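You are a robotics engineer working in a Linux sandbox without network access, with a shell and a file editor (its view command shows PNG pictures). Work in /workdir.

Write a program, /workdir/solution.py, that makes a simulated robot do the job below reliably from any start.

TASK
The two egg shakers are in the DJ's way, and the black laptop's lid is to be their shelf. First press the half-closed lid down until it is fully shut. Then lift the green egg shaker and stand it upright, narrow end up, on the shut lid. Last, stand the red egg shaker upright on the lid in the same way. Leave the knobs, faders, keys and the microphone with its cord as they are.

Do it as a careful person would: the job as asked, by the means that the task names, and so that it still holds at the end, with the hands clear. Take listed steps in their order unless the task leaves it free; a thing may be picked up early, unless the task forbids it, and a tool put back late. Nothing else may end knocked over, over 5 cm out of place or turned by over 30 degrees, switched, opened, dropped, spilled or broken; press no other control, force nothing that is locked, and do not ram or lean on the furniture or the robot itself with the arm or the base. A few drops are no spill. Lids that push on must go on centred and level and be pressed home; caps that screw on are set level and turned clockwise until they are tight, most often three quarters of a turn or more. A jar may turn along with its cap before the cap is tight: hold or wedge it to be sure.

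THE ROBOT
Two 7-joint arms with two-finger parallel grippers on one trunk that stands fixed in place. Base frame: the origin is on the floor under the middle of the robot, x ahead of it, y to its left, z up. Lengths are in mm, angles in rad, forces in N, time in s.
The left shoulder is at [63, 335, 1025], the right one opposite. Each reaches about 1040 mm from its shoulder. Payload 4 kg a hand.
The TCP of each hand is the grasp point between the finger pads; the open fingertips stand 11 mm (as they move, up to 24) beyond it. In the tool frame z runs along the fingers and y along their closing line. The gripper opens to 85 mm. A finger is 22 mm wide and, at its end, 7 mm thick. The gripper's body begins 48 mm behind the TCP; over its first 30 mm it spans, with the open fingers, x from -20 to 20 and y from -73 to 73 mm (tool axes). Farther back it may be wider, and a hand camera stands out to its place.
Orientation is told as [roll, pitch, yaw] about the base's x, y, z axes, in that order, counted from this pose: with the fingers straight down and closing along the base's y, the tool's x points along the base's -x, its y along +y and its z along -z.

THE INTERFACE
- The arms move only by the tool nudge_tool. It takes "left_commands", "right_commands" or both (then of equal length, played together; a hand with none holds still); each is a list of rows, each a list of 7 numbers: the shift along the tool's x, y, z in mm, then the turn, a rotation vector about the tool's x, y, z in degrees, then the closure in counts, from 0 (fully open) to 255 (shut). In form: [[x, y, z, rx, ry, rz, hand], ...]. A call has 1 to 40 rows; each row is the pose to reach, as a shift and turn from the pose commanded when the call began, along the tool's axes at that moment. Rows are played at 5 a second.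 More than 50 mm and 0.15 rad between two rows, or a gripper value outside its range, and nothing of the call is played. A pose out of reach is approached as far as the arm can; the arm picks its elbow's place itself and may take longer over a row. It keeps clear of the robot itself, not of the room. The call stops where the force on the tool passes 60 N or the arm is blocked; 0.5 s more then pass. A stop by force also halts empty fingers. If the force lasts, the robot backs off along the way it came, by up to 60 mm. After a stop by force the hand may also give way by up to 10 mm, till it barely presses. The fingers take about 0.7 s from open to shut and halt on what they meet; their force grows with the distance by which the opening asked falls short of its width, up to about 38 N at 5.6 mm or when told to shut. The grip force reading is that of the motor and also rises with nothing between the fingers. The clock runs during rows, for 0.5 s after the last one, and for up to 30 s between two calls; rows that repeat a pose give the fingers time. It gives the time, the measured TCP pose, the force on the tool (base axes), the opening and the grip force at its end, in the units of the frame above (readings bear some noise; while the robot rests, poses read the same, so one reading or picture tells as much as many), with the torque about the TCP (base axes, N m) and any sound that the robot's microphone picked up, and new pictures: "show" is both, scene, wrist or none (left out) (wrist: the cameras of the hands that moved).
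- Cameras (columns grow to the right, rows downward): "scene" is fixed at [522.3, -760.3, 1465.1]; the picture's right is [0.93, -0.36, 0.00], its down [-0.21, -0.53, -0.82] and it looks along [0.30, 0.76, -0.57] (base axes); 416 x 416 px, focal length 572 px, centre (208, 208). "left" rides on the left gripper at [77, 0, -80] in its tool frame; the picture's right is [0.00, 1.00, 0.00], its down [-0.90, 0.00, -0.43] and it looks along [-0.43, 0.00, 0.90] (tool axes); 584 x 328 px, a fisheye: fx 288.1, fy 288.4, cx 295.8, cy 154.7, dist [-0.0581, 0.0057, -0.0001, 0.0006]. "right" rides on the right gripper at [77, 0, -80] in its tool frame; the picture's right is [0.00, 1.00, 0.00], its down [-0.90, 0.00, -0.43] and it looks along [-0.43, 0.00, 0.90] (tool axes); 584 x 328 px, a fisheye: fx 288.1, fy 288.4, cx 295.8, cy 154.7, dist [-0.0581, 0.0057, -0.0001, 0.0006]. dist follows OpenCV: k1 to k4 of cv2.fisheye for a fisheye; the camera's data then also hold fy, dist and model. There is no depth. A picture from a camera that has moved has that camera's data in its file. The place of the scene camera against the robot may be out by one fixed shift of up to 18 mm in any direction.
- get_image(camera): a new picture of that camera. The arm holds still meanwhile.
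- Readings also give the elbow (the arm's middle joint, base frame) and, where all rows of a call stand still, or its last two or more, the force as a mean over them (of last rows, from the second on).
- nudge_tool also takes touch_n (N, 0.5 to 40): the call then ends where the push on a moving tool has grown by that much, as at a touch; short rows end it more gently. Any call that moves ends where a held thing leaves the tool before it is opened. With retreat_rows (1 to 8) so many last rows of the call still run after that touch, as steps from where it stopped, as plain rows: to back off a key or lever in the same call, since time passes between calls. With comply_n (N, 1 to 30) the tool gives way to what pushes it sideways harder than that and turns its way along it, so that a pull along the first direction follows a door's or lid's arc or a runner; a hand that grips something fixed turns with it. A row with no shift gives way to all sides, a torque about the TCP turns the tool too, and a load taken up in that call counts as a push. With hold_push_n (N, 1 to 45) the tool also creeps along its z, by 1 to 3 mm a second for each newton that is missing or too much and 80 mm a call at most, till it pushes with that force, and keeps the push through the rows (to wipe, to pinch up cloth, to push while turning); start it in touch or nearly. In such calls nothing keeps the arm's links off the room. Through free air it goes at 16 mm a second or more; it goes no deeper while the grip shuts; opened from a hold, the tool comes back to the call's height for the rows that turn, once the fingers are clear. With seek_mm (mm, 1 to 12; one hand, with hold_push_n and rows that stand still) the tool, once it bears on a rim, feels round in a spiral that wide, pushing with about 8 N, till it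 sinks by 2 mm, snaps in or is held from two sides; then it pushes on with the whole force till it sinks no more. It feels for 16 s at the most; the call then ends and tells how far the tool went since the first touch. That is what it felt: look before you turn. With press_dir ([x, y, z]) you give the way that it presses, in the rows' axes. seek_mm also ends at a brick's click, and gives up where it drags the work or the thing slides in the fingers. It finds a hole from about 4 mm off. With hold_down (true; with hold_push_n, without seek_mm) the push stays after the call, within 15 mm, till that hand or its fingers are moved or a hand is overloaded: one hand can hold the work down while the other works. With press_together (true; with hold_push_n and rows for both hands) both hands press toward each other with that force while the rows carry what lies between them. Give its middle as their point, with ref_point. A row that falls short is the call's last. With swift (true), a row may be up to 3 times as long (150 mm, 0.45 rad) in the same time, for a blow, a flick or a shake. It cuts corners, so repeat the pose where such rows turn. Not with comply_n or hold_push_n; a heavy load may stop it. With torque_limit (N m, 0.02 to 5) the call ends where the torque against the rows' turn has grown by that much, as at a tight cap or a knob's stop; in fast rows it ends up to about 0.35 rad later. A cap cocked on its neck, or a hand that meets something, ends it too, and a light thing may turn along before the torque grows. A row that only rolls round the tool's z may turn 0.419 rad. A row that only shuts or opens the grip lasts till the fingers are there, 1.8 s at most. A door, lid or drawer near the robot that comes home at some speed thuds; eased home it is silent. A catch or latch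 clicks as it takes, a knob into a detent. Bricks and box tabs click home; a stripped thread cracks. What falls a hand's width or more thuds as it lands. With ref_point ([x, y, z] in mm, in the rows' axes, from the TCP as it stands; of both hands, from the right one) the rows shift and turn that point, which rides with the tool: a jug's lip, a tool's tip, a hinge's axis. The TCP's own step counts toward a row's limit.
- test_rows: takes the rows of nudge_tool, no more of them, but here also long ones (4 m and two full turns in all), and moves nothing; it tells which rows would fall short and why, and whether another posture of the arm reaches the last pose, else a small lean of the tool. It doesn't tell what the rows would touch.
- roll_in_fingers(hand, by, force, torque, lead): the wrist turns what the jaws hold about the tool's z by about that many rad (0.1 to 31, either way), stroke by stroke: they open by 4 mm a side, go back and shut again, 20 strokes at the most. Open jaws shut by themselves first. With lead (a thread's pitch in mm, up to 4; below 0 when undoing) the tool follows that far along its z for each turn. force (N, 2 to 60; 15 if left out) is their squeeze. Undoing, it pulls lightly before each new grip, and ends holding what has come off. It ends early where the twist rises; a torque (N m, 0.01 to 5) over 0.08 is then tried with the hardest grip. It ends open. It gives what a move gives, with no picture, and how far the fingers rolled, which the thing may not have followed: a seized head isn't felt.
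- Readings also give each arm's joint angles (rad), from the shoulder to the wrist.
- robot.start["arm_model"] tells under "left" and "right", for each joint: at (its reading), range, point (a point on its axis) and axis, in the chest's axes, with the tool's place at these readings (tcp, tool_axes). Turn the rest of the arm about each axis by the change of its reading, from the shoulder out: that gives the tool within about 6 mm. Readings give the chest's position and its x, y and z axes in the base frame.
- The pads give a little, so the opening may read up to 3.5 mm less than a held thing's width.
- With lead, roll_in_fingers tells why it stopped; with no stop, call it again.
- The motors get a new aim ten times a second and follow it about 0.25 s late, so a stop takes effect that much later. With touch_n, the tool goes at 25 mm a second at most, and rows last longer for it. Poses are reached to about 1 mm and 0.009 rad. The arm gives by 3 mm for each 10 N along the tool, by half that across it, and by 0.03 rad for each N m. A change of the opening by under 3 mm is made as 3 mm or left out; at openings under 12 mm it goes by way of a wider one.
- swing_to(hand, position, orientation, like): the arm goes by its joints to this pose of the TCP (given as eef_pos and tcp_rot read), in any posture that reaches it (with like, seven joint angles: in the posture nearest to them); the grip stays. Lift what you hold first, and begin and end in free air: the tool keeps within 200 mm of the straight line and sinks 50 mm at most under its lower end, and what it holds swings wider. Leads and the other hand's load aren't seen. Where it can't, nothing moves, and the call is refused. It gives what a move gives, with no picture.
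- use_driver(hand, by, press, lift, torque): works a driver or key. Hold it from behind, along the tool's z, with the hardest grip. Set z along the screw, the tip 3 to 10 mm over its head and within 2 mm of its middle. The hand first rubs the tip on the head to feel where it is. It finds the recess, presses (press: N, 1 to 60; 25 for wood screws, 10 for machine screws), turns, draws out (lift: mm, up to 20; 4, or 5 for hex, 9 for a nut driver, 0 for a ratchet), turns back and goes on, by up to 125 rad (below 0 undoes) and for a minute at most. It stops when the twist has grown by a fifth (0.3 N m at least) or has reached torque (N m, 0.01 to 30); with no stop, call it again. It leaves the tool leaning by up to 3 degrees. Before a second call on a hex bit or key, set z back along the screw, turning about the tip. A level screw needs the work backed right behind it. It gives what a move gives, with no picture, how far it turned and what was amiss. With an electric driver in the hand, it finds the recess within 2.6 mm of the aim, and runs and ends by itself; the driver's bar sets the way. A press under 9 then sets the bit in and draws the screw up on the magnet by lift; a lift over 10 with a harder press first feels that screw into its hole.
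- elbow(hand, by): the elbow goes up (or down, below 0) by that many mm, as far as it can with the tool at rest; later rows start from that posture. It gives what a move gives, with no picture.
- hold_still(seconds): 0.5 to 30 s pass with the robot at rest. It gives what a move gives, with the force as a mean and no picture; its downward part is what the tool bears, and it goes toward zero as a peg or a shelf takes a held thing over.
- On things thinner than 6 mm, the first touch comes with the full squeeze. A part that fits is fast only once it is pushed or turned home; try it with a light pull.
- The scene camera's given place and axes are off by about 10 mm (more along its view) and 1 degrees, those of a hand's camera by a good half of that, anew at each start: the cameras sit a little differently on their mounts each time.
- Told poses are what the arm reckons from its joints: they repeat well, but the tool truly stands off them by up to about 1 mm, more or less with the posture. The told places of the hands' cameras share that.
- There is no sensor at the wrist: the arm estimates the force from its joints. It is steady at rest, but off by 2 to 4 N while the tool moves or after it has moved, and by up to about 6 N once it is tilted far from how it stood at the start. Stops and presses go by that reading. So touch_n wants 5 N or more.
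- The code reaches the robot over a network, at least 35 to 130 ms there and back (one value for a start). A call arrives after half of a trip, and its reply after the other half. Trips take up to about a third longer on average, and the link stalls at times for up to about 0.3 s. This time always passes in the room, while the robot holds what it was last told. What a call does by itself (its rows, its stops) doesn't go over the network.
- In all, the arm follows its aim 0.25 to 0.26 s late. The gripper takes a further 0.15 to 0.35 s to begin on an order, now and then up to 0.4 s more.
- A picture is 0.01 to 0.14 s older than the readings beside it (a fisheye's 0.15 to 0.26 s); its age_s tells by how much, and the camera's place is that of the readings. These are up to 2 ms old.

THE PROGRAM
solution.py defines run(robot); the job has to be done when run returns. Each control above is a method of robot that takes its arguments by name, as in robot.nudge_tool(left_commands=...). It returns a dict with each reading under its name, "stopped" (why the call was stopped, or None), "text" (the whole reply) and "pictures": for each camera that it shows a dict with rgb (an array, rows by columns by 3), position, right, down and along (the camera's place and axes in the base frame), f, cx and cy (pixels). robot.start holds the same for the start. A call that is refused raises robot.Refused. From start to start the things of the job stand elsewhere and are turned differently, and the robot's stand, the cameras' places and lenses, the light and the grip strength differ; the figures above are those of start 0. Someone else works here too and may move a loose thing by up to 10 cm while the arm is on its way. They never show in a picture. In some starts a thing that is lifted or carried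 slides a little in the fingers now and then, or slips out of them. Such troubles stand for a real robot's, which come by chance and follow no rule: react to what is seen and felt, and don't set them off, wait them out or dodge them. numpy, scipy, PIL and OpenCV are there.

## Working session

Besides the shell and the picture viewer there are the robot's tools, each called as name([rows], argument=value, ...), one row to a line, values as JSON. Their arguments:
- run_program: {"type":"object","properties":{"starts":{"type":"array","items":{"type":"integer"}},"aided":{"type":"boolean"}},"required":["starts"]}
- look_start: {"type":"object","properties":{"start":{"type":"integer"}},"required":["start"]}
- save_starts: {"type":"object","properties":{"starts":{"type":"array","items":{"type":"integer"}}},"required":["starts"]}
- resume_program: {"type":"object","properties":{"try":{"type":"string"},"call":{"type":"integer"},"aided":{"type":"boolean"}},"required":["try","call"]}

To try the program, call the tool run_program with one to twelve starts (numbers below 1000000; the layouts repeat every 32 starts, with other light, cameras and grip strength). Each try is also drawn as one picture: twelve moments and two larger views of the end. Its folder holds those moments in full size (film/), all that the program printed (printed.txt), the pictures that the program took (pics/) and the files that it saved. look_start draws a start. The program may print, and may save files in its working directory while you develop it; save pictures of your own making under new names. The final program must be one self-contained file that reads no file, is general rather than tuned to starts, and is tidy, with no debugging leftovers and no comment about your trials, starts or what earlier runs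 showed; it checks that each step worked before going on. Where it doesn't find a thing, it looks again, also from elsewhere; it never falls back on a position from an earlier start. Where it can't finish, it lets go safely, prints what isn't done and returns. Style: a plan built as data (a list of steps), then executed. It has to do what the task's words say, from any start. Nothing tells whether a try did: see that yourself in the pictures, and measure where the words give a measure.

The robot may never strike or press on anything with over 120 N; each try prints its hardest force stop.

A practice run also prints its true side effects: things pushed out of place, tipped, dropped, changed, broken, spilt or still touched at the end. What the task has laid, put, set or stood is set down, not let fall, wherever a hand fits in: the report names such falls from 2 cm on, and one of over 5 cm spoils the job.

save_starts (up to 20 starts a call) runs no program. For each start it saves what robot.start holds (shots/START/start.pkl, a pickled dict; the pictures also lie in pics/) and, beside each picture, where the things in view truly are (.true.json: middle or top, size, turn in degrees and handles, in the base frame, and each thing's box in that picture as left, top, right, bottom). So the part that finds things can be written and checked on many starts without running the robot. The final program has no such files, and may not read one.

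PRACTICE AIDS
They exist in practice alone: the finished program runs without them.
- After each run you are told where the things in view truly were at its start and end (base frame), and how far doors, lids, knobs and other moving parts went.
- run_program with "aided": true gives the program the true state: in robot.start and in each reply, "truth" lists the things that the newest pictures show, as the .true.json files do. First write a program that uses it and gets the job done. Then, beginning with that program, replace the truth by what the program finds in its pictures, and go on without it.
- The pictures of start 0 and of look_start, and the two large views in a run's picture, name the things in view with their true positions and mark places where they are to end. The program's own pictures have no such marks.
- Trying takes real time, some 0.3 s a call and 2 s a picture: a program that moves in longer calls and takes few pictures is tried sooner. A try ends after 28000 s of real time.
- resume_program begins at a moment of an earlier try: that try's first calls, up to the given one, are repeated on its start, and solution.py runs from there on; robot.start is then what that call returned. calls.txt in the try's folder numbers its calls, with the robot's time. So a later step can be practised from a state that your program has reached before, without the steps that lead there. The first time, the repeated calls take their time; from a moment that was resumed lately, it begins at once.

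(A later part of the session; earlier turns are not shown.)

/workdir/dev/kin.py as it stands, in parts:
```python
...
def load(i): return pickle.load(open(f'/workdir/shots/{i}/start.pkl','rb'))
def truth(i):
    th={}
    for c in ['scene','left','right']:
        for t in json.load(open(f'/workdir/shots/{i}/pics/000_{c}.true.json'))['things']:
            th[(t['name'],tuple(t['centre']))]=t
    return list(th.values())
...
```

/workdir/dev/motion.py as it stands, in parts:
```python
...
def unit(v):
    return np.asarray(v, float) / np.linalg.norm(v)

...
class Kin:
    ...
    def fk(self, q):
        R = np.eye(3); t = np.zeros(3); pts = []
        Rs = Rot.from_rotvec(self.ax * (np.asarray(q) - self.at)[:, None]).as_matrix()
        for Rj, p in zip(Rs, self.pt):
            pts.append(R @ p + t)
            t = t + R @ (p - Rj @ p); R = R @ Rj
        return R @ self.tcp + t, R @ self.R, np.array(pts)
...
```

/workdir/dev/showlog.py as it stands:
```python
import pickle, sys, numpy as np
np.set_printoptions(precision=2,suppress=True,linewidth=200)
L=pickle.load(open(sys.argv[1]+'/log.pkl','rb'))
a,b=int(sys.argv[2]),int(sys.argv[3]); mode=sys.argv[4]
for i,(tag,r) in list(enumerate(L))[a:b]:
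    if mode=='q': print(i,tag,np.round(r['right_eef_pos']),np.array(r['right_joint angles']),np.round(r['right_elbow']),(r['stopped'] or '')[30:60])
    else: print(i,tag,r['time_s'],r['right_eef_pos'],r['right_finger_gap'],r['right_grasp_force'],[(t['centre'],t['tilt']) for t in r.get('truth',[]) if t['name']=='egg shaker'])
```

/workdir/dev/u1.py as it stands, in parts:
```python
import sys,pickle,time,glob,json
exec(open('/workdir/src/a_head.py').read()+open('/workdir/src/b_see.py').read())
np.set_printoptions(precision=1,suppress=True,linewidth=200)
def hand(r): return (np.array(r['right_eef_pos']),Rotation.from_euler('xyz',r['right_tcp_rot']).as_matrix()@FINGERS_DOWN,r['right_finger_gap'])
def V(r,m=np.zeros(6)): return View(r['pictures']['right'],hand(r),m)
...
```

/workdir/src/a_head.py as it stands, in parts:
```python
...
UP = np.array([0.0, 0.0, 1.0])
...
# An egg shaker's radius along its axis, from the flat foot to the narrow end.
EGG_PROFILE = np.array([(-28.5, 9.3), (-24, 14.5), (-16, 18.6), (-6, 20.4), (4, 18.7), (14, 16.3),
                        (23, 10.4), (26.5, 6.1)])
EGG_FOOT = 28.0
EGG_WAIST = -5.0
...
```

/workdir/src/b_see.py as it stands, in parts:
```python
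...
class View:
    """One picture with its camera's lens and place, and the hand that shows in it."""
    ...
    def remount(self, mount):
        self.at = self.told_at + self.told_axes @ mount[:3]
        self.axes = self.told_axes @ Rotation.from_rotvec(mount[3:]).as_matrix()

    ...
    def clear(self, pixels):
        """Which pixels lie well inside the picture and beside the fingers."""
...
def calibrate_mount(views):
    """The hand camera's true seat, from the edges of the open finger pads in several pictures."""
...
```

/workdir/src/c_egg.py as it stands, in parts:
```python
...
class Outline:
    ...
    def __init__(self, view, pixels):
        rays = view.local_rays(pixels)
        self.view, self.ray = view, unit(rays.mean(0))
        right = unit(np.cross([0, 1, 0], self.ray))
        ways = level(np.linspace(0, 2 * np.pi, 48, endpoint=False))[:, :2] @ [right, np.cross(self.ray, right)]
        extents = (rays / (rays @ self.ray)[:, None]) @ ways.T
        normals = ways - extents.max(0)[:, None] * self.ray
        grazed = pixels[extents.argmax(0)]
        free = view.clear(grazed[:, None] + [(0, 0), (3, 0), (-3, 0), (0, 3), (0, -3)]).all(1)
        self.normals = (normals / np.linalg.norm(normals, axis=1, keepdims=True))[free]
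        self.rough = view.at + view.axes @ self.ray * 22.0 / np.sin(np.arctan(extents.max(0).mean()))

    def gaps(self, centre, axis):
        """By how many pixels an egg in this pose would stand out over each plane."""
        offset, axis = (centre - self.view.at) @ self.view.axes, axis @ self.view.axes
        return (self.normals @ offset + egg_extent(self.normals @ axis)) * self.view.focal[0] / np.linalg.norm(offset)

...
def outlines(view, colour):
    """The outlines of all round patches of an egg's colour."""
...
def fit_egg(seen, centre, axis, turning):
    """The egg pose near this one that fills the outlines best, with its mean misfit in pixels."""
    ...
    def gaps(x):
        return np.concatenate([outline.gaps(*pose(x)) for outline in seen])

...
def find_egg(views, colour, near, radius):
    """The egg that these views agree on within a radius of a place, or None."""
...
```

```bash
cd /workdir; python3 - <<'E'
s=open('src/a_head.py').read()
a=s.index('EGG_PROFILE = '); b=s.index('EGG_FOOT')
s=s[:a]+'''EGG_PROFILE = np.array([(-28, 9.0), (-25, 13.2), (-19, 17.9), (-12, 19.9), (-5, 20.7), (3, 19.2), (11, 17.6),
                        (18, 14.7), (24, 10.4), (27.5, 6.1)])
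'''+s[b:]
open('src/a_head.py','w').write(s)
E
cat > dev/u4.py <<'E'
exec(open('/workdir/dev/u1.py').read().split("if __name__")[0]); exec(open('/workdir/src/c_egg.py').read())
MM=pickle.load(open('/workdir/dev/mounts2.pkl','rb'))
for d in sorted(glob.glob('/workdir/runs/004*')):
    L=pickle.load(open(d+'/log.pkl','rb')); G={}
    for t,r in L: G.setdefault(t,[]).append(r)
    views=[V(G['cal%d'%i][0]) for i in range(4)]
    mp=calibrate_mount(views)
    eggs=sorted([np.array(x['centre']) for x in G['cal0'][0]['truth'] if x['name']=='egg shaker'],key=lambda c:-c[1])
    for v in views: v.remount(np.zeros(6))
    seen=[[o for v in views for o in outlines(v,c) if np.linalg.norm(o.rough-e)<50] for c,e in zip(('green','red'),eggs)]
    for name,m0,sp in (('eggs',np.zeros(6),np.array([5,5,5,.01,.01,.01])*1.),('both',mp,np.array([1.5,1.5,2,.01,.01,.01])*.4)):
        def res(x):
            for v in views: v.remount(x[:6])
            return np.concatenate([o.gaps(x[6+3*k:9+3*k],UP) for k in (0,1) for o in seen[k]]+[(x[:6]-m0)/sp])
        b=least_squares(res,np.r_[m0,eggs[0]+5,eggs[1]-5],loss='soft_l1',f_scale=.7,x_scale=np.r_[sp,np.ones(6)])
        m=b.x[:6]; out=[]
        for k,col in enumerate(('green','red')):
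          for t in ('pre','pre2'):
            if len(G[t])<=k: continue
            r=G[t][k]; f=find_egg([V(r,m)],col,eggs[k],200)
            if f is None: continue
            x=min([x for x in r['truth'] if x['name']=='egg shaker'],key=lambda x:np.linalg.norm(x['centre']-f[0].centre))
            out.append(str(f[0].centre-x['centre']))
        print(d[-2:],name,[len(s) for s in seen],'%.2f'%np.mean(abs(b.fun)),(m-MM[d])*[1,1,1,100,100,100],'c',b.x[6:9]-eggs[0],b.x[9:]-eggs[1],'close',''.join(out))
E
python3 dev/u4.py
```

```text
t1 eggs [4, 3] 0.28 [-1.5  2.9 -5.5  0.5 -0.   0. ] c [-2.4  2.9  1.4] [ 0.6 -0.7  0.9] close [-2.6  1.7  3. ][-3.2  0.6  3.2][-2.8  1.7  3.2][-3.5  1.5  2.4]
t1 both [4, 3] 0.32 [-0.4  2.  -4.5  0.3 -0.4 -0.1] c [-2.1  2.8  1. ] [ 0.3 -0.1  0.6] close [-2.   1.6  2.1][-2.4  0.4  2.3][-2.1  1.5  2.5][-2.7  1.   1.7]
10 eggs [4, 3] 0.32 [-2.3 -2.5 -5.2 -1.1  0.8 -1.9] c [-1.8  2.2  1.6] [ 2.7 -0.9  0.8] close [-1.   1.9  1.4][0.7 0.3 2.8]
10 both [4, 3] 0.36 [-0.7 -1.6 -5.5 -0.8 -0.2  0.8] c [1.6 2.2 2. ] [-0.4 -0.4  0.9] close [-0.7  2.4  1.7][0.9 0.9 3.1]
14 eggs [4, 2] 0.31 [ 0.1  5.6 -5.7  1.3  0.1 -0.3] c [-3.4  0.3  0.2] [ 1.8 -1.5  1.6] close [-2.9 -0.9  0.5][-3.5 -1.1  3.8][-2.4 -0.4  1.5][-4.2  0.3  2.1]
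14 both [4, 2] 0.36 [-1.5  2.8 -4.2  0.5  0.6 -0.2] c [-2.5  0.5 -0.2] [ 1.5 -1.4  0.6] close [-1.9 -0.1 -0.8][-2.   0.1  2.5][-1.1  0.2  0.6][-2.3  1.1  1.4]
18 eggs [4, 3] 0.28 [-1.2  1.6 -4.3  0.1  0.6 -0.3] c [-1.7  0.6 -0.2] [ 1.3 -1.4  0.6] close [-1.2 -0.1 -0.4][-2.1  0.5  1.4][-1.9 -1.1  2.4][-2.5  0.1  2.2]
18 both [4, 3] 0.31 [-0.1  0.1 -3.1 -0.2 -0.   0.6] c [-0.3  1.4 -0.6] [ 0.3 -1.7 -0.2] close [-0.3  0.3 -1.2][-0.9  0.7  0.7][-0.8 -0.9  1.8][-1.1 -0.1  1.6]
t2 eggs [4, 3] 0.27 [-1.3  4.3 -5.9  0.9  0.5  0. ] c [-2.4  1.8 -0.2] [ 1.2 -2.3  0.6] close [-3.2  0.1  2.6][-4.3 -0.3  2. ][-2.7  0.2  1.4][-4.6 -0.4  3.1]
t2 both [4, 3] 0.34 [-0.3  1.7 -5.   0.2  0.1  0.1] c [-1.8  1.9 -0.6] [ 1.  -1.8 -0.2] close [-2.   0.3  1.9][-2.7 -0.3  1.4][-1.5  0.1  1.1][-3.  -0.8  3. ]
29 eggs [4, 3] 0.39 [ -6.2   4.3 -11.    0.7   2.6  -2.5] c [-5.3 -0.5  1.1] [ 5.9 -0.4  3. ] close [-3.8 -1.   4.4][-5.7 -0.4  7. ][-5.7  0.6  4.8][-7.1  2.4  6.2]
29 both [4, 3] 0.49 [-4.4  2.1 -9.3  0.2  1.5 -0.5] c [-2.7  1.5  0.5] [ 3.9 -1.8  1.6] close [-2.5 -0.1  3.3][-4.   0.2  6. ][-4.2  1.3  4.1][-5.1  2.6  5.5]
t3 eggs [4, 3] 0.26 [-0.7  2.9 -6.7  0.4  0.1  0.6] c [-2.3  2.3  0.9] [ 0.9 -2.1  1. ] close [-2.4 -0.1  1. ][-2.5 -0.2  2.1]
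t3 both [4, 3] 0.32 [-1.4  1.7 -6.   0.1  0.4 -0.1] c [-2.6  1.6  0.7] [ 1.4 -1.2  0.8] close [-1.9 -0.   0.5][-1.8 -0.   1.7]
t5 eggs [4, 3] 0.25 [ 1.5  5.6 -6.9  1.4 -0.9  0.3] c [-1.7  2.9  1. ] [ 1.6 -0.6  0.2] close [-2.9 -0.3 -0.5][-3.6 -0.9  3.1][-3.2  1.3  2.4][-5.3 -0.2  3.2]
t5 both [4, 3] 0.32 [ 0.1  1.4 -5.9  0.2 -0.5  0.1] c [-1.2  3.   0.2] [ 1.6 -0.  -0.6] close [-1.6  0.6 -1. ][-1.6  0.4  2.5][-1.7  1.9  2.5][-3.   0.6  3.5]
```

```bash
cd /workdir; python3 - <<'E'
s=open('src/a_head.py').read()
a=s.index('EGG_PROFILE = '); b=s.index('EGG_FOOT')
s=s[:a]+'''EGG_PROFILE = np.array([(-28, 9.0), (-25, 13.0), (-19, 17.7), (-12, 19.7), (-5, 20.5), (3, 18.9), (11, 17.4),
                        (18, 14.5), (24, 10.2), (27.5, 6.0)])
'''+s[b:]
open('src/a_head.py','w').write(s)
s=open('src/c_egg.py').read()
s=s.replace("normals = ways - extents.max(0)[:, None] * self.ray","normals = ways - (extents.max(0) + 0.2 / view.focal[0])[:, None] * self.ray")
open('src/c_egg.py','w').write(s)
E
python3 dev/u4.py
```

```text
t1 eggs [4, 3] 0.30 [-1.4  1.6 -0.6  0.4 -0.1  0.1] c [-0.6  1.3  1. ] [-1.2  1.1  0.6] close [-1.6  2.1  2. ][-1.8  1.2  0.9][-1.5  1.9  2.3][-1.6  1.6  0.3]
t1 both [4, 3] 0.31 [-0.3  1.7  0.2  0.5 -0.4 -0.1] c [-0.5  0.9  0.7] [-1.4  1.6  0.5] close [-1.4  1.8  1.2][-1.5  0.7  0.1][-1.2  1.5  1.5][-1.4  1.  -0.5]
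10 eggs [4, 3] 0.30 [-2.  -3.8  0.  -1.2  0.6 -0.8] c [-0.4  0.1  1.2] [1.6 1.3 0.4] close [-0.1  1.8 -0. ][1.8 0.2 1.2]
10 both [4, 3] 0.34 [-0.7 -1.8 -0.6 -0.6 -0.2  1. ] c [1.6 0.2 1.7] [-0.4  1.5  0.8] close [-0.4  2.1  0.7][1.4 0.7 1.9]
14 eggs [4, 2] 0.32 [ 0.3  3.8 -0.4  1.1 -0.   0.3] c [-0.9 -0.3 -0.5] [-0.5 -0.5  1.2] close [-1.7 -0.5 -0.9][-2.1 -1.1  1. ][-0.8 -0.3  0.3][-2.   0.3 -0.3]
14 both [4, 2] 0.34 [-1.5  1.4  0.5  0.4  0.6 -0.1] c [-0.7 -0.7 -0.7] [-0.3 -0.   0.4] close [-0.9  0.1 -1.7][-1.   0.   0.2][ 0.1  0.1 -0.2][-0.5  1.  -0.7]
18 eggs [4, 3] 0.29 [-1.   0.2  0.7  0.   0.4 -0. ] c [ 0.  -0.5 -0.6] [-0.3 -0.   0.3] close [ 0.1  0.3 -1.3][-0.1  1.  -0.7][-0.2 -1.   1.5][-0.1 -0.   0.2]
18 both [4, 3] 0.30 [ 0.1 -0.6  0.6 -0.2 -0.1  0.7] c [ 0.7  0.3 -0.7] [-0.9 -0.5 -0.1] close [ 0.3  0.4 -1. ][ 0.3  0.9 -0.3][-0.1 -0.9  1.9][ 0.2 -0.2  0.7]
t2 eggs [4, 3] 0.26 [-1.   3.  -1.   0.8  0.4  0.2] c [-0.8  0.4 -0.6] [-0.3 -0.7  0.3] close [-2.   0.4  1.6][-2.2  0.  -0.3][-1.2  0.2  0.5][-2.5 -0.5  1.1]
t2 both [4, 3] 0.31 [-0.2  0.6  0.   0.1  0.   0.1] c [-0.4  0.4 -1. ] [-0.3 -0.1 -0.4] close [-1.   0.6  0.9][-0.7  0.1 -0.8][-0.1  0.1  0.2][-0.9 -0.9  0.9]
29 eggs [4, 3] 0.40 [-6.   2.5 -5.2  0.5  2.4 -2.1] c [-3.  -1.5  0.5] [3.8 0.8 2.5] close [-2.2 -0.3  3.1][-3.4  0.3  4.5][-3.7  0.8  3.7][-4.2  2.5  4. ]
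29 both [4, 3] 0.46 [-4.4  0.8 -3.8  0.1  1.5 -0.3] c [-0.9  0.2  0. ] [ 2.2 -0.3  1.4] close [-1.1  0.4  2.1][-2.   0.8  3.6][-2.4  1.3  3. ][-2.7  2.6  3.3]
t3 eggs [4, 3] 0.23 [-0.2  1.5 -1.3  0.3 -0.2  1.3] c [0.1 1.8 0.4] [-1.4 -1.2  0.6] close [-1.2  0.5 -0.2][-0.7  0.5 -0.3]
t3 both [4, 3] 0.27 [-1.1  0.5 -0.8  0.   0.3  0.2] c [-0.6  0.7  0.2] [-0.5 -0.   0.4] close [-0.7  0.4 -0.5][-0.1  0.5 -0.6]
t5 eggs [4, 3] 0.25 [ 1.3  4.1 -1.9  1.3 -0.9  0.5] c [-0.1  1.6  0.6] [ 0.3  0.7 -0.2] close [-1.8  0.2 -1.5][-1.9 -0.3  0.7][-1.7  1.5  1.5][-3.   0.   1.2]
t5 both [4, 3] 0.29 [ 0.1  0.4 -0.9  0.2 -0.5  0.2] c [ 0.2  1.6 -0.2] [ 0.4  1.3 -0.9] close [-0.6  0.9 -2. ][-0.2  0.8  0.1][-0.4  2.   1.5][-1.   0.7  1.3]
```

```bash
cd /workdir; cat > dev/u5.py <<'E'
exec(open('/workdir/dev/u1.py').read().split("if __name__")[0]); exec(open('/workdir/src/c_egg.py').read())
MM=pickle.load(open('/workdir/dev/mounts2.pkl','rb'))
rows=[]
for d in ['/workdir/runs/004_start10','/workdir/runs/004_start29']:
    L=pickle.load(open(d+'/log.pkl','rb')); G={}
    for t,r in L: G.setdefault(t,[]).append(r)
    views=[V(G['cal%d'%i][0],MM[d]) for i in range(4)]
    eggs=sorted([np.array(x['centre']) for x in G['cal0'][0]['truth'] if x['name']=='egg shaker'],key=lambda c:-c[1])
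    print(views[0].focal,views[0].dist,views[0].rgb.shape,[G['cal%d'%i][0]['pictures']['right'].get('age_s') for i in range(4)])
    ims=[]
    for v in views:
        im=(255*(v.rgb/255)**.6).astype(np.uint8); h,w=im.shape[:2]
        rr,cc=np.indices((h,w)); ok=v.clear(np.stack([cc,rr],-1)).astype(np.uint8)
        cv2.drawContours(im,cv2.findContours(ok,cv2.RETR_LIST,cv2.CHAIN_APPROX_NONE)[0],-1,(255,255,0),1)
        for c,e in zip(('green','red'),eggs):
            for o in outlines(v,c):
                if np.linalg.norm(o.rough-e)<50: g=o.gaps(e,UP); print(c,len(g),'%.2f %.2f'%(g.mean(),g.std()),end='; ')
        print()
        ims.append(cv2.resize(im,(584,328)))
    rows+= [np.hstack(ims[:2]),np.hstack(ims[2:])]
cv2.imwrite('/workdir/dev/v.png',np.vstack(rows)[:,:,::-1])
E
python3 dev/u5.py
```

```text
[288.1 288.4] [-0.1  0.  -0.   0. ] (328, 584, 3) [0.183, 0.182, 0.188, 0.178]
green 48 -0.06 0.38; red 48 -0.10 0.45; 
green 48 -0.18 0.68; 
green 48 -0.07 0.36; red 48 -0.08 0.62; 
green 48 -0.19 0.68; red 48 0.02 0.33; 
[288.1 288.4] [-0.1  0.  -0.   0. ] (328, 584, 3) [0.179, 0.166, 0.189, 0.173]
green 48 0.24 0.67; red 48 0.09 0.90; 
green 48 0.46 0.40; 
green 48 0.38 0.92; red 48 0.22 0.40; 
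green 42 0.30 0.92; red 48 0.01 0.87; 
```

View /workdir/dev/v.png

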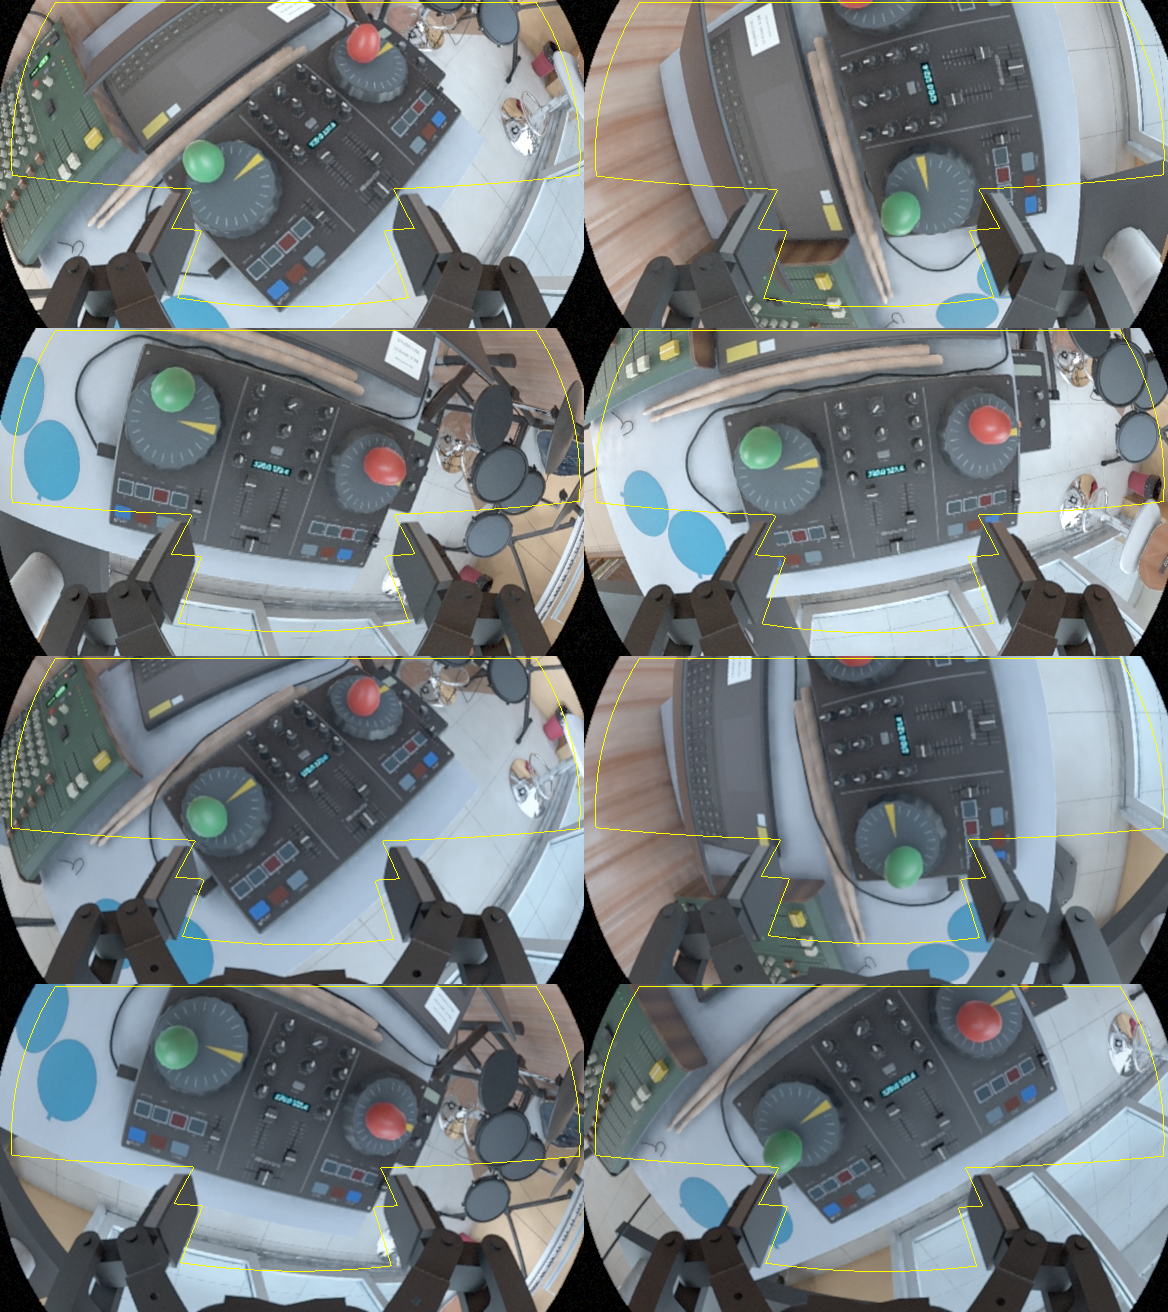

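```bash
cd /workdir; cat > dev/u6.py <<'E'
import sys,glob,pickle; sys.path.insert(0,'/workdir/dev')
from motion import *; import kin
np.set_printoptions(precision=2,suppress=True,linewidth=200)
for d in sorted(glob.glob('/workdir/runs/004*')):
    n=int(d.split('start')[1]); K=Kin(kin.load(n))
    if n==1: print(K.lim.T); print(K.pt.T); print(K.ax.T)
    L=pickle.load(open(d+'/log.pkl','rb')); out=[]
    for t,r in L:
        if t in('pre2','pre3','close','open','down','press','at','carry','lift'): continue
        p,R,P=K.fk(r['right_joint angles']); S=P[1]; ax=unit(P[5]-S); e=P[3]-S; e-=ax*(e@ax); up=unit(UP-ax*ax[2]); side=np.cross(ax,up)
        out.append('%s %.0f/%.0f'%(t[:4],np.degrees(np.arctan2(e@side,e@up)),np.linalg.norm(P[5]-S)/10))
    print(n,' '.join(out))
E
python3 dev/u6.py; python3 dev/showlog.py runs/004_start2 0 14 q
```

```text
[[-3.05 -2.2  -3.05  0.03 -3.05 -2.04 -3.05]
 [ 3.05  2.2   3.05  2.53  3.05  2.04  3.05]]
[[  59.9   57.4  149.3  240.9  402.9  486.9  486.7]
 [-329.9 -334.6 -391.1 -437.3 -306.1 -241.5 -241.3]
 [ 896.2 1024.6 1205.3 1389.1 1386.7 1383.9 1216.4]]
[[ 0.    0.47 -0.45 -0.53 -0.79 -0.61  0.  ]
 [ 0.    0.88  0.24  0.71 -0.61  0.79 -0.  ]
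 [ 1.    0.   -0.86  0.47  0.03  0.    1.  ]]
1 stag 38/57 swin 14/56 cal0 8/44 cal1 10/67 cal2 28/67 cal3 53/74 look 24/57 look 27/69 abov 16/68 arc 12/63 up 13/64 look 27/66 pre 12/51 lowe 19/69 back 19/67 pre 11/58 lowe 17/69 back 15/66
10 stag -9/57 swin 14/56 cal0 -13/28 cal1 -36/49 cal2 -27/48 cal3 -47/53 look -22/39 look -39/48 abov -44/50 arc -44/51 up -45/52 look -36/46 pre -46/40 lowe -29/44
14 stag 62/57 swin 16/56 cal0 6/40 cal1 10/62 cal2 30/62 cal3 30/73 look 28/56 look 32/68 abov 22/68 arc 16/63 up 17/64 look 30/66 pre 12/45 lowe 26/69 back 24/68 pre 14/57 lowe 24/69 back 20/66
18 stag 49/57 swin 14/56 cal0 5/39 cal1 9/61 cal2 25/61 cal3 23/72 look 28/62 look 40/73 abov 14/67 arc 1/63 up 7/63 look 35/70 pre 2/37 lowe 24/69 back 20/65 pre -5/44 lowe 21/69 back 16/63
2 stag 50/57 swin 15/56 cal0 6/41 cal1 9/63 cal2 29/63 cal3 37/73 look 26/60 look 31/72 abov 15/68 arc 8/64 up 10/64 look 28/69 pre 8/45 lowe 20/70 back 18/67 pre 3/49 lowe 18/70 back 15/65
29 stag 43/57 swin 14/56 cal0 6/42 cal1 9/64 cal2 28/64 cal3 47/74 look 25/61 look 31/73 abov 13/67 arc 3/63 up 6/64 look 31/70 pre 3/40 lowe 18/69 back 16/65 pre 1/49 lowe 17/69 back 12/63
3 stag -29/57 swin 15/56 cal0 6/41 cal1 9/63 cal2 28/63 cal3 -59/74 look -60/60 look -71/72 abov -72/68 arc -67/64 up -68/64 look -66/69 pre -59/42 lowe -45/62
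5 stag 54/57 swin 15/56 cal0 9/47 cal1 10/69 cal2 28/69 cal3 40/73 look 23/59 look 27/71 abov 13/68 arc 9/64 up 10/65 look 25/68 pre 10/53 lowe 16/70 back 15/68 pre 6/57 lowe 14/70 back 12/65
0 stage [ 478. -400. 1100.] [ 2.11 -0.61  1.63  1.4   0.61  1.68  2.74] [ 192. -527. 1373.] 
1 swing [ 620. -397. 1085.] [-0.53  0.38 -0.57  1.41  0.23  1.01 -0.07] [ 189. -413. 1417.] 
2 cal0 [ 595. -270. 1040.] [-0.28  0.18 -0.46  1.99  0.43  0.26 -0.41] [ 129. -356. 1439.] 
3 cal1 [ 690. -260. 1050.] [-0.    0.59 -0.22  1.08  0.15  1.18 -1.19] [ 294. -336. 1375.] 
4 cal2 [ 690. -260. 1051.] [-0.23  0.67 -0.72  1.08  0.51  1.24  0.8 ] [ 310. -395. 1357.] 
5 cal3 [ 731. -254. 1049.] [ 0.1   1.08 -0.43  0.07  0.42  1.93  0.04] [ 428. -298. 1226.] 
6 look1 [ 778. -182. 1101.] [-0.28  0.64 -0.69  1.22  0.23  0.63  0.23] [ 296. -406. 1365.] 
7 look2 [ 875. -119. 1090.] [ 0.07  0.99 -0.55  0.43  0.31  1.09  0.23] [ 409. -312. 1259.] 
8 abovelid [915. -71. 986.] [ 0.21  1.01 -0.27  0.79  0.43  0.52 -0.25] [ 409. -262. 1251.] 
9 arc [896. -84. 874.] [ 0.23  1.06 -0.14  1.04  0.45  0.21 -0.36] [ 418. -253. 1232.] 
10 press [896. -85. 853.] [ 0.24  1.09 -0.11  1.04  0.44  0.17 -0.37] [ 423. -248. 1221.] : the force on the tool change
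11 up [896. -85. 912.] [ 0.21  1.01 -0.18  1.01  0.43  0.29 -0.32] [ 409. -260. 1249.] 
12 look3 [ 847. -126. 1090.] [ 0.    0.87 -0.57  0.69  0.3   0.96  0.19] [ 381. -336. 1297.] 
13 pre [ 616. -176.  988.] [ 0.02  0.36 -0.33  1.85  0.39  0.34 -0.35] [ 207. -332. 1419.] 
```

```bash
cd /workdir; cat > dev/u7.py <<'E'
exec(open('/workdir/dev/u1.py').read().split("if __name__")[0]); exec(open('/workdir/src/c_egg.py').read())
sys.path.insert(0,'/workdir/dev'); import kin
for i in range(32):
    s=kin.load(i); T=kin.truth(i)
    eggs=sorted([np.array(x['centre']) for x in T if x['name']=='egg shaker'],key=lambda c:-c[1])
    out=[]
    for cam in('scene','right'):
      v=View(s['pictures'][cam],hand(s) if cam=='right' else None)
      for c,e in zip(('green','red'),eggs):
        for o in outlines(v,c):
            g,m=fit_egg([o],o.rough,UP,False); d=np.linalg.norm(g.centre-e)
            if d<100: out.append('%s%s %.0f/%.2f'%(cam[0],c[0],d,m))
            elif 650<g.centre[2]<1050 and np.linalg.norm(g.centre[:2]-[63,-335])<1050: out.append('[%s%s %s %.2f]'%(cam[0],c[0],g.centre.round(),m))
    print(i,' '.join(out))
L=pickle.load(open('/workdir/runs/005_start14/log.pkl','rb'))
print([(t,[ (x['centre'],x['tilt']) for x in r['truth'] if x['name']=='egg shaker' and x['tilt']>30]) for t,r in L if t=='view'][:1])
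for n in (2,14,18):
  L=pickle.load(open('/workdir/runs/004_start%d/log.pkl'%n,'rb'))
  print([(t,r['right_contact_force'],r['right_eef_pos'][2]) for t,r in L if t in('arc','press','lower','down')])
print(L[-3][1]['text'][-600:]); print([r['stopped'] for t,r in L if r['stopped']])
E
python3 dev/u7.py
```

```text
0 sg 15/0.24 sr 18/0.17
1 [sg [817. 151. 911.] 1.33] sg 32/0.08 sr 20/0.10
2 sg 12/0.28 sr 14/0.13 rg 13/0.19 rr 5/0.15
3 sg 20/0.17 sr 22/0.12 rr 7/0.11
4 sg 18/0.18 sr 24/0.14 rg 7/0.14 rr 2/0.09
5 sg 13/0.13 sr 14/0.14 rg 6/0.13
6 sg 22/0.16 sr 21/0.09 rg 9/0.11 rr 9/0.09
7 sg 24/0.13 sr 21/0.10 rr 9/0.16
8 [sg [ 650.  -26. 1045.] 2.16] sg 17/0.22 sr 19/0.10 rg 2/0.20 rr 9/0.07
9 sg 24/0.26 sr 24/0.15 rg 8/0.21 rr 8/0.07
10 sg 20/0.11 sr 22/0.08 rg 9/0.15 [rg [ 844. -431.  765.] 1.97] rr 9/0.14
11 sg 32/0.69 sr 21/0.10 rg 14/0.11 rr 20/0.11
12 [sg [762. 111. 836.] 2.95] [sg [767.  67. 837.] 0.80] sg 26/0.20 sr 30/0.09 rg 5/0.13 rr 6/0.12
13 [sg [848. 281. 740.] 1.54] sg 35/0.20 sr 37/0.09 rr 11/0.17
14 sg 36/0.15 sr 34/0.14 rg 12/0.20 rr 13/0.09
15 sg 24/0.20 sr 12/0.09 rr 7/0.11
16 sg 13/0.23 sr 25/0.11 rr 7/0.12
17 sg 39/0.13 sr 21/0.10 rg 11/0.13 rr 9/0.12
18 sg 7/0.21 sr 5/0.16 rg 15/0.16 rr 15/0.07
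19 sg 26/0.15 sr 23/0.08 [rg [ 791. -116.  688.] 2.11] rr 9/0.14
20 [sg [ 141.  499. 1030.] 0.79] sg 35/0.27 sr 14/0.15 rg 12/0.16 rr 29/0.09
21 sg 41/0.13 sr 31/0.12
22 sg 14/0.16 sr 3/0.15 rg 12/0.16 rr 22/0.15
23 sg 32/0.16 sr 29/0.09 rg 4/0.14 rr 17/0.08
24 sg 17/0.12 sr 14/0.13 rg 3/0.14 rr 6/0.14
25 sg 14/0.17 sr 11/0.10 rg 4/0.18 rr 3/0.13
26 sg 64/0.20 sr 45/0.11 rr 5/0.12
27 sg 15/0.17 sr 22/0.11 rg 14/0.12 rr 15/0.08
28 sg 13/0.13 sr 13/0.10 rg 12/0.28
29 sg 13/0.19 sr 16/0.12 rg 15/0.20 rr 14/0.11
30 sg 15/0.17 sr 14/0.08 rr 10/0.11
31 sg 9/0.15 sr 31/0.11 rg 10/0.10 rr 12/0.14
[('view', [([529.0, -153.0, 819.0], 90)])]
[('arc', [1.9, -0.7, -1.8], 874.5), ('press', [1.4, -1.1, 0.6], 852.9), ('lower', [1.3, -0.6, -0.8], 871.7), ('down', [0.9, -1.9, 0.6], 869.8), ('lower', [1.1, 0.2, -1.3], 871.4), ('down', [1.4, -0.8, 2.0], 861.8)]
[('arc', [-0.3, 0.0, -0.2], 873.5), ('press', [-0.4, 0.9, -0.9], 854.7), ('lower', [-1.1, -0.8, -2.3], 872.5), ('down', [0.3, 0.8, 0.6], 863.7), ('lower', [0.4, -0.8, -0.5], 871.6), ('down', [1.1, -0.8, 0.1], 860.8)]
[('arc', [1.0, -3.1, -0.9], 869.5), ('press', [-0.9, -1.2, 1.5], 852.8), ('lower', [0.1, -1.6, 0.7], 871.5), ('down', [-0.4, -1.5, 0.1], 863.2), ('lower', [0.6, -2.0, -1.7], 871.9), ('down', [0.4, -3.0, -0.9], 861.3)]
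, 861.3]
right_tcp_rot: [0.002, 0.89, -2.911]
right_contact_force: [0.4, -3.0, -0.9]
right_moment: [0.62, 0.19, 0.32]
right_finger_gap: 40.3
right_grasp_force: 34.5
right_joint angles: [0.122, 1.255, -0.354, 0.691, 0.646, 0.363, -0.354]
right_elbow: [457.1, -286.9, 1158.0]
right joints allow a turn about the tool's z of: [3.491, -3.665]
chest position: [0.0, 0.1, 1024.9]
chest axes: [[1.0, 0.0, 0.0], [0.0, 1.0, 0.0], [0.0, 0.0, 1.0]]
stopped in row 13 (right hand): the force on the tool changed by as much as was asked; the commanded pose now lies on the row's line, as far along as the tool got
["stopped in row 13 (right hand): the force on the tool changed by as much as was asked; the commanded pose now lies on the row's line, as far along as the tool got", "stopped in row 13 (right hand): the force on the tool changed by as much as was asked; the commanded pose now lies on the row's line, as far along as the tool got", "stopped in row 13 (right hand): the force on the tool changed by as much as was asked; the commanded pose now lies on the row's line, as far along as the tool got"]
```

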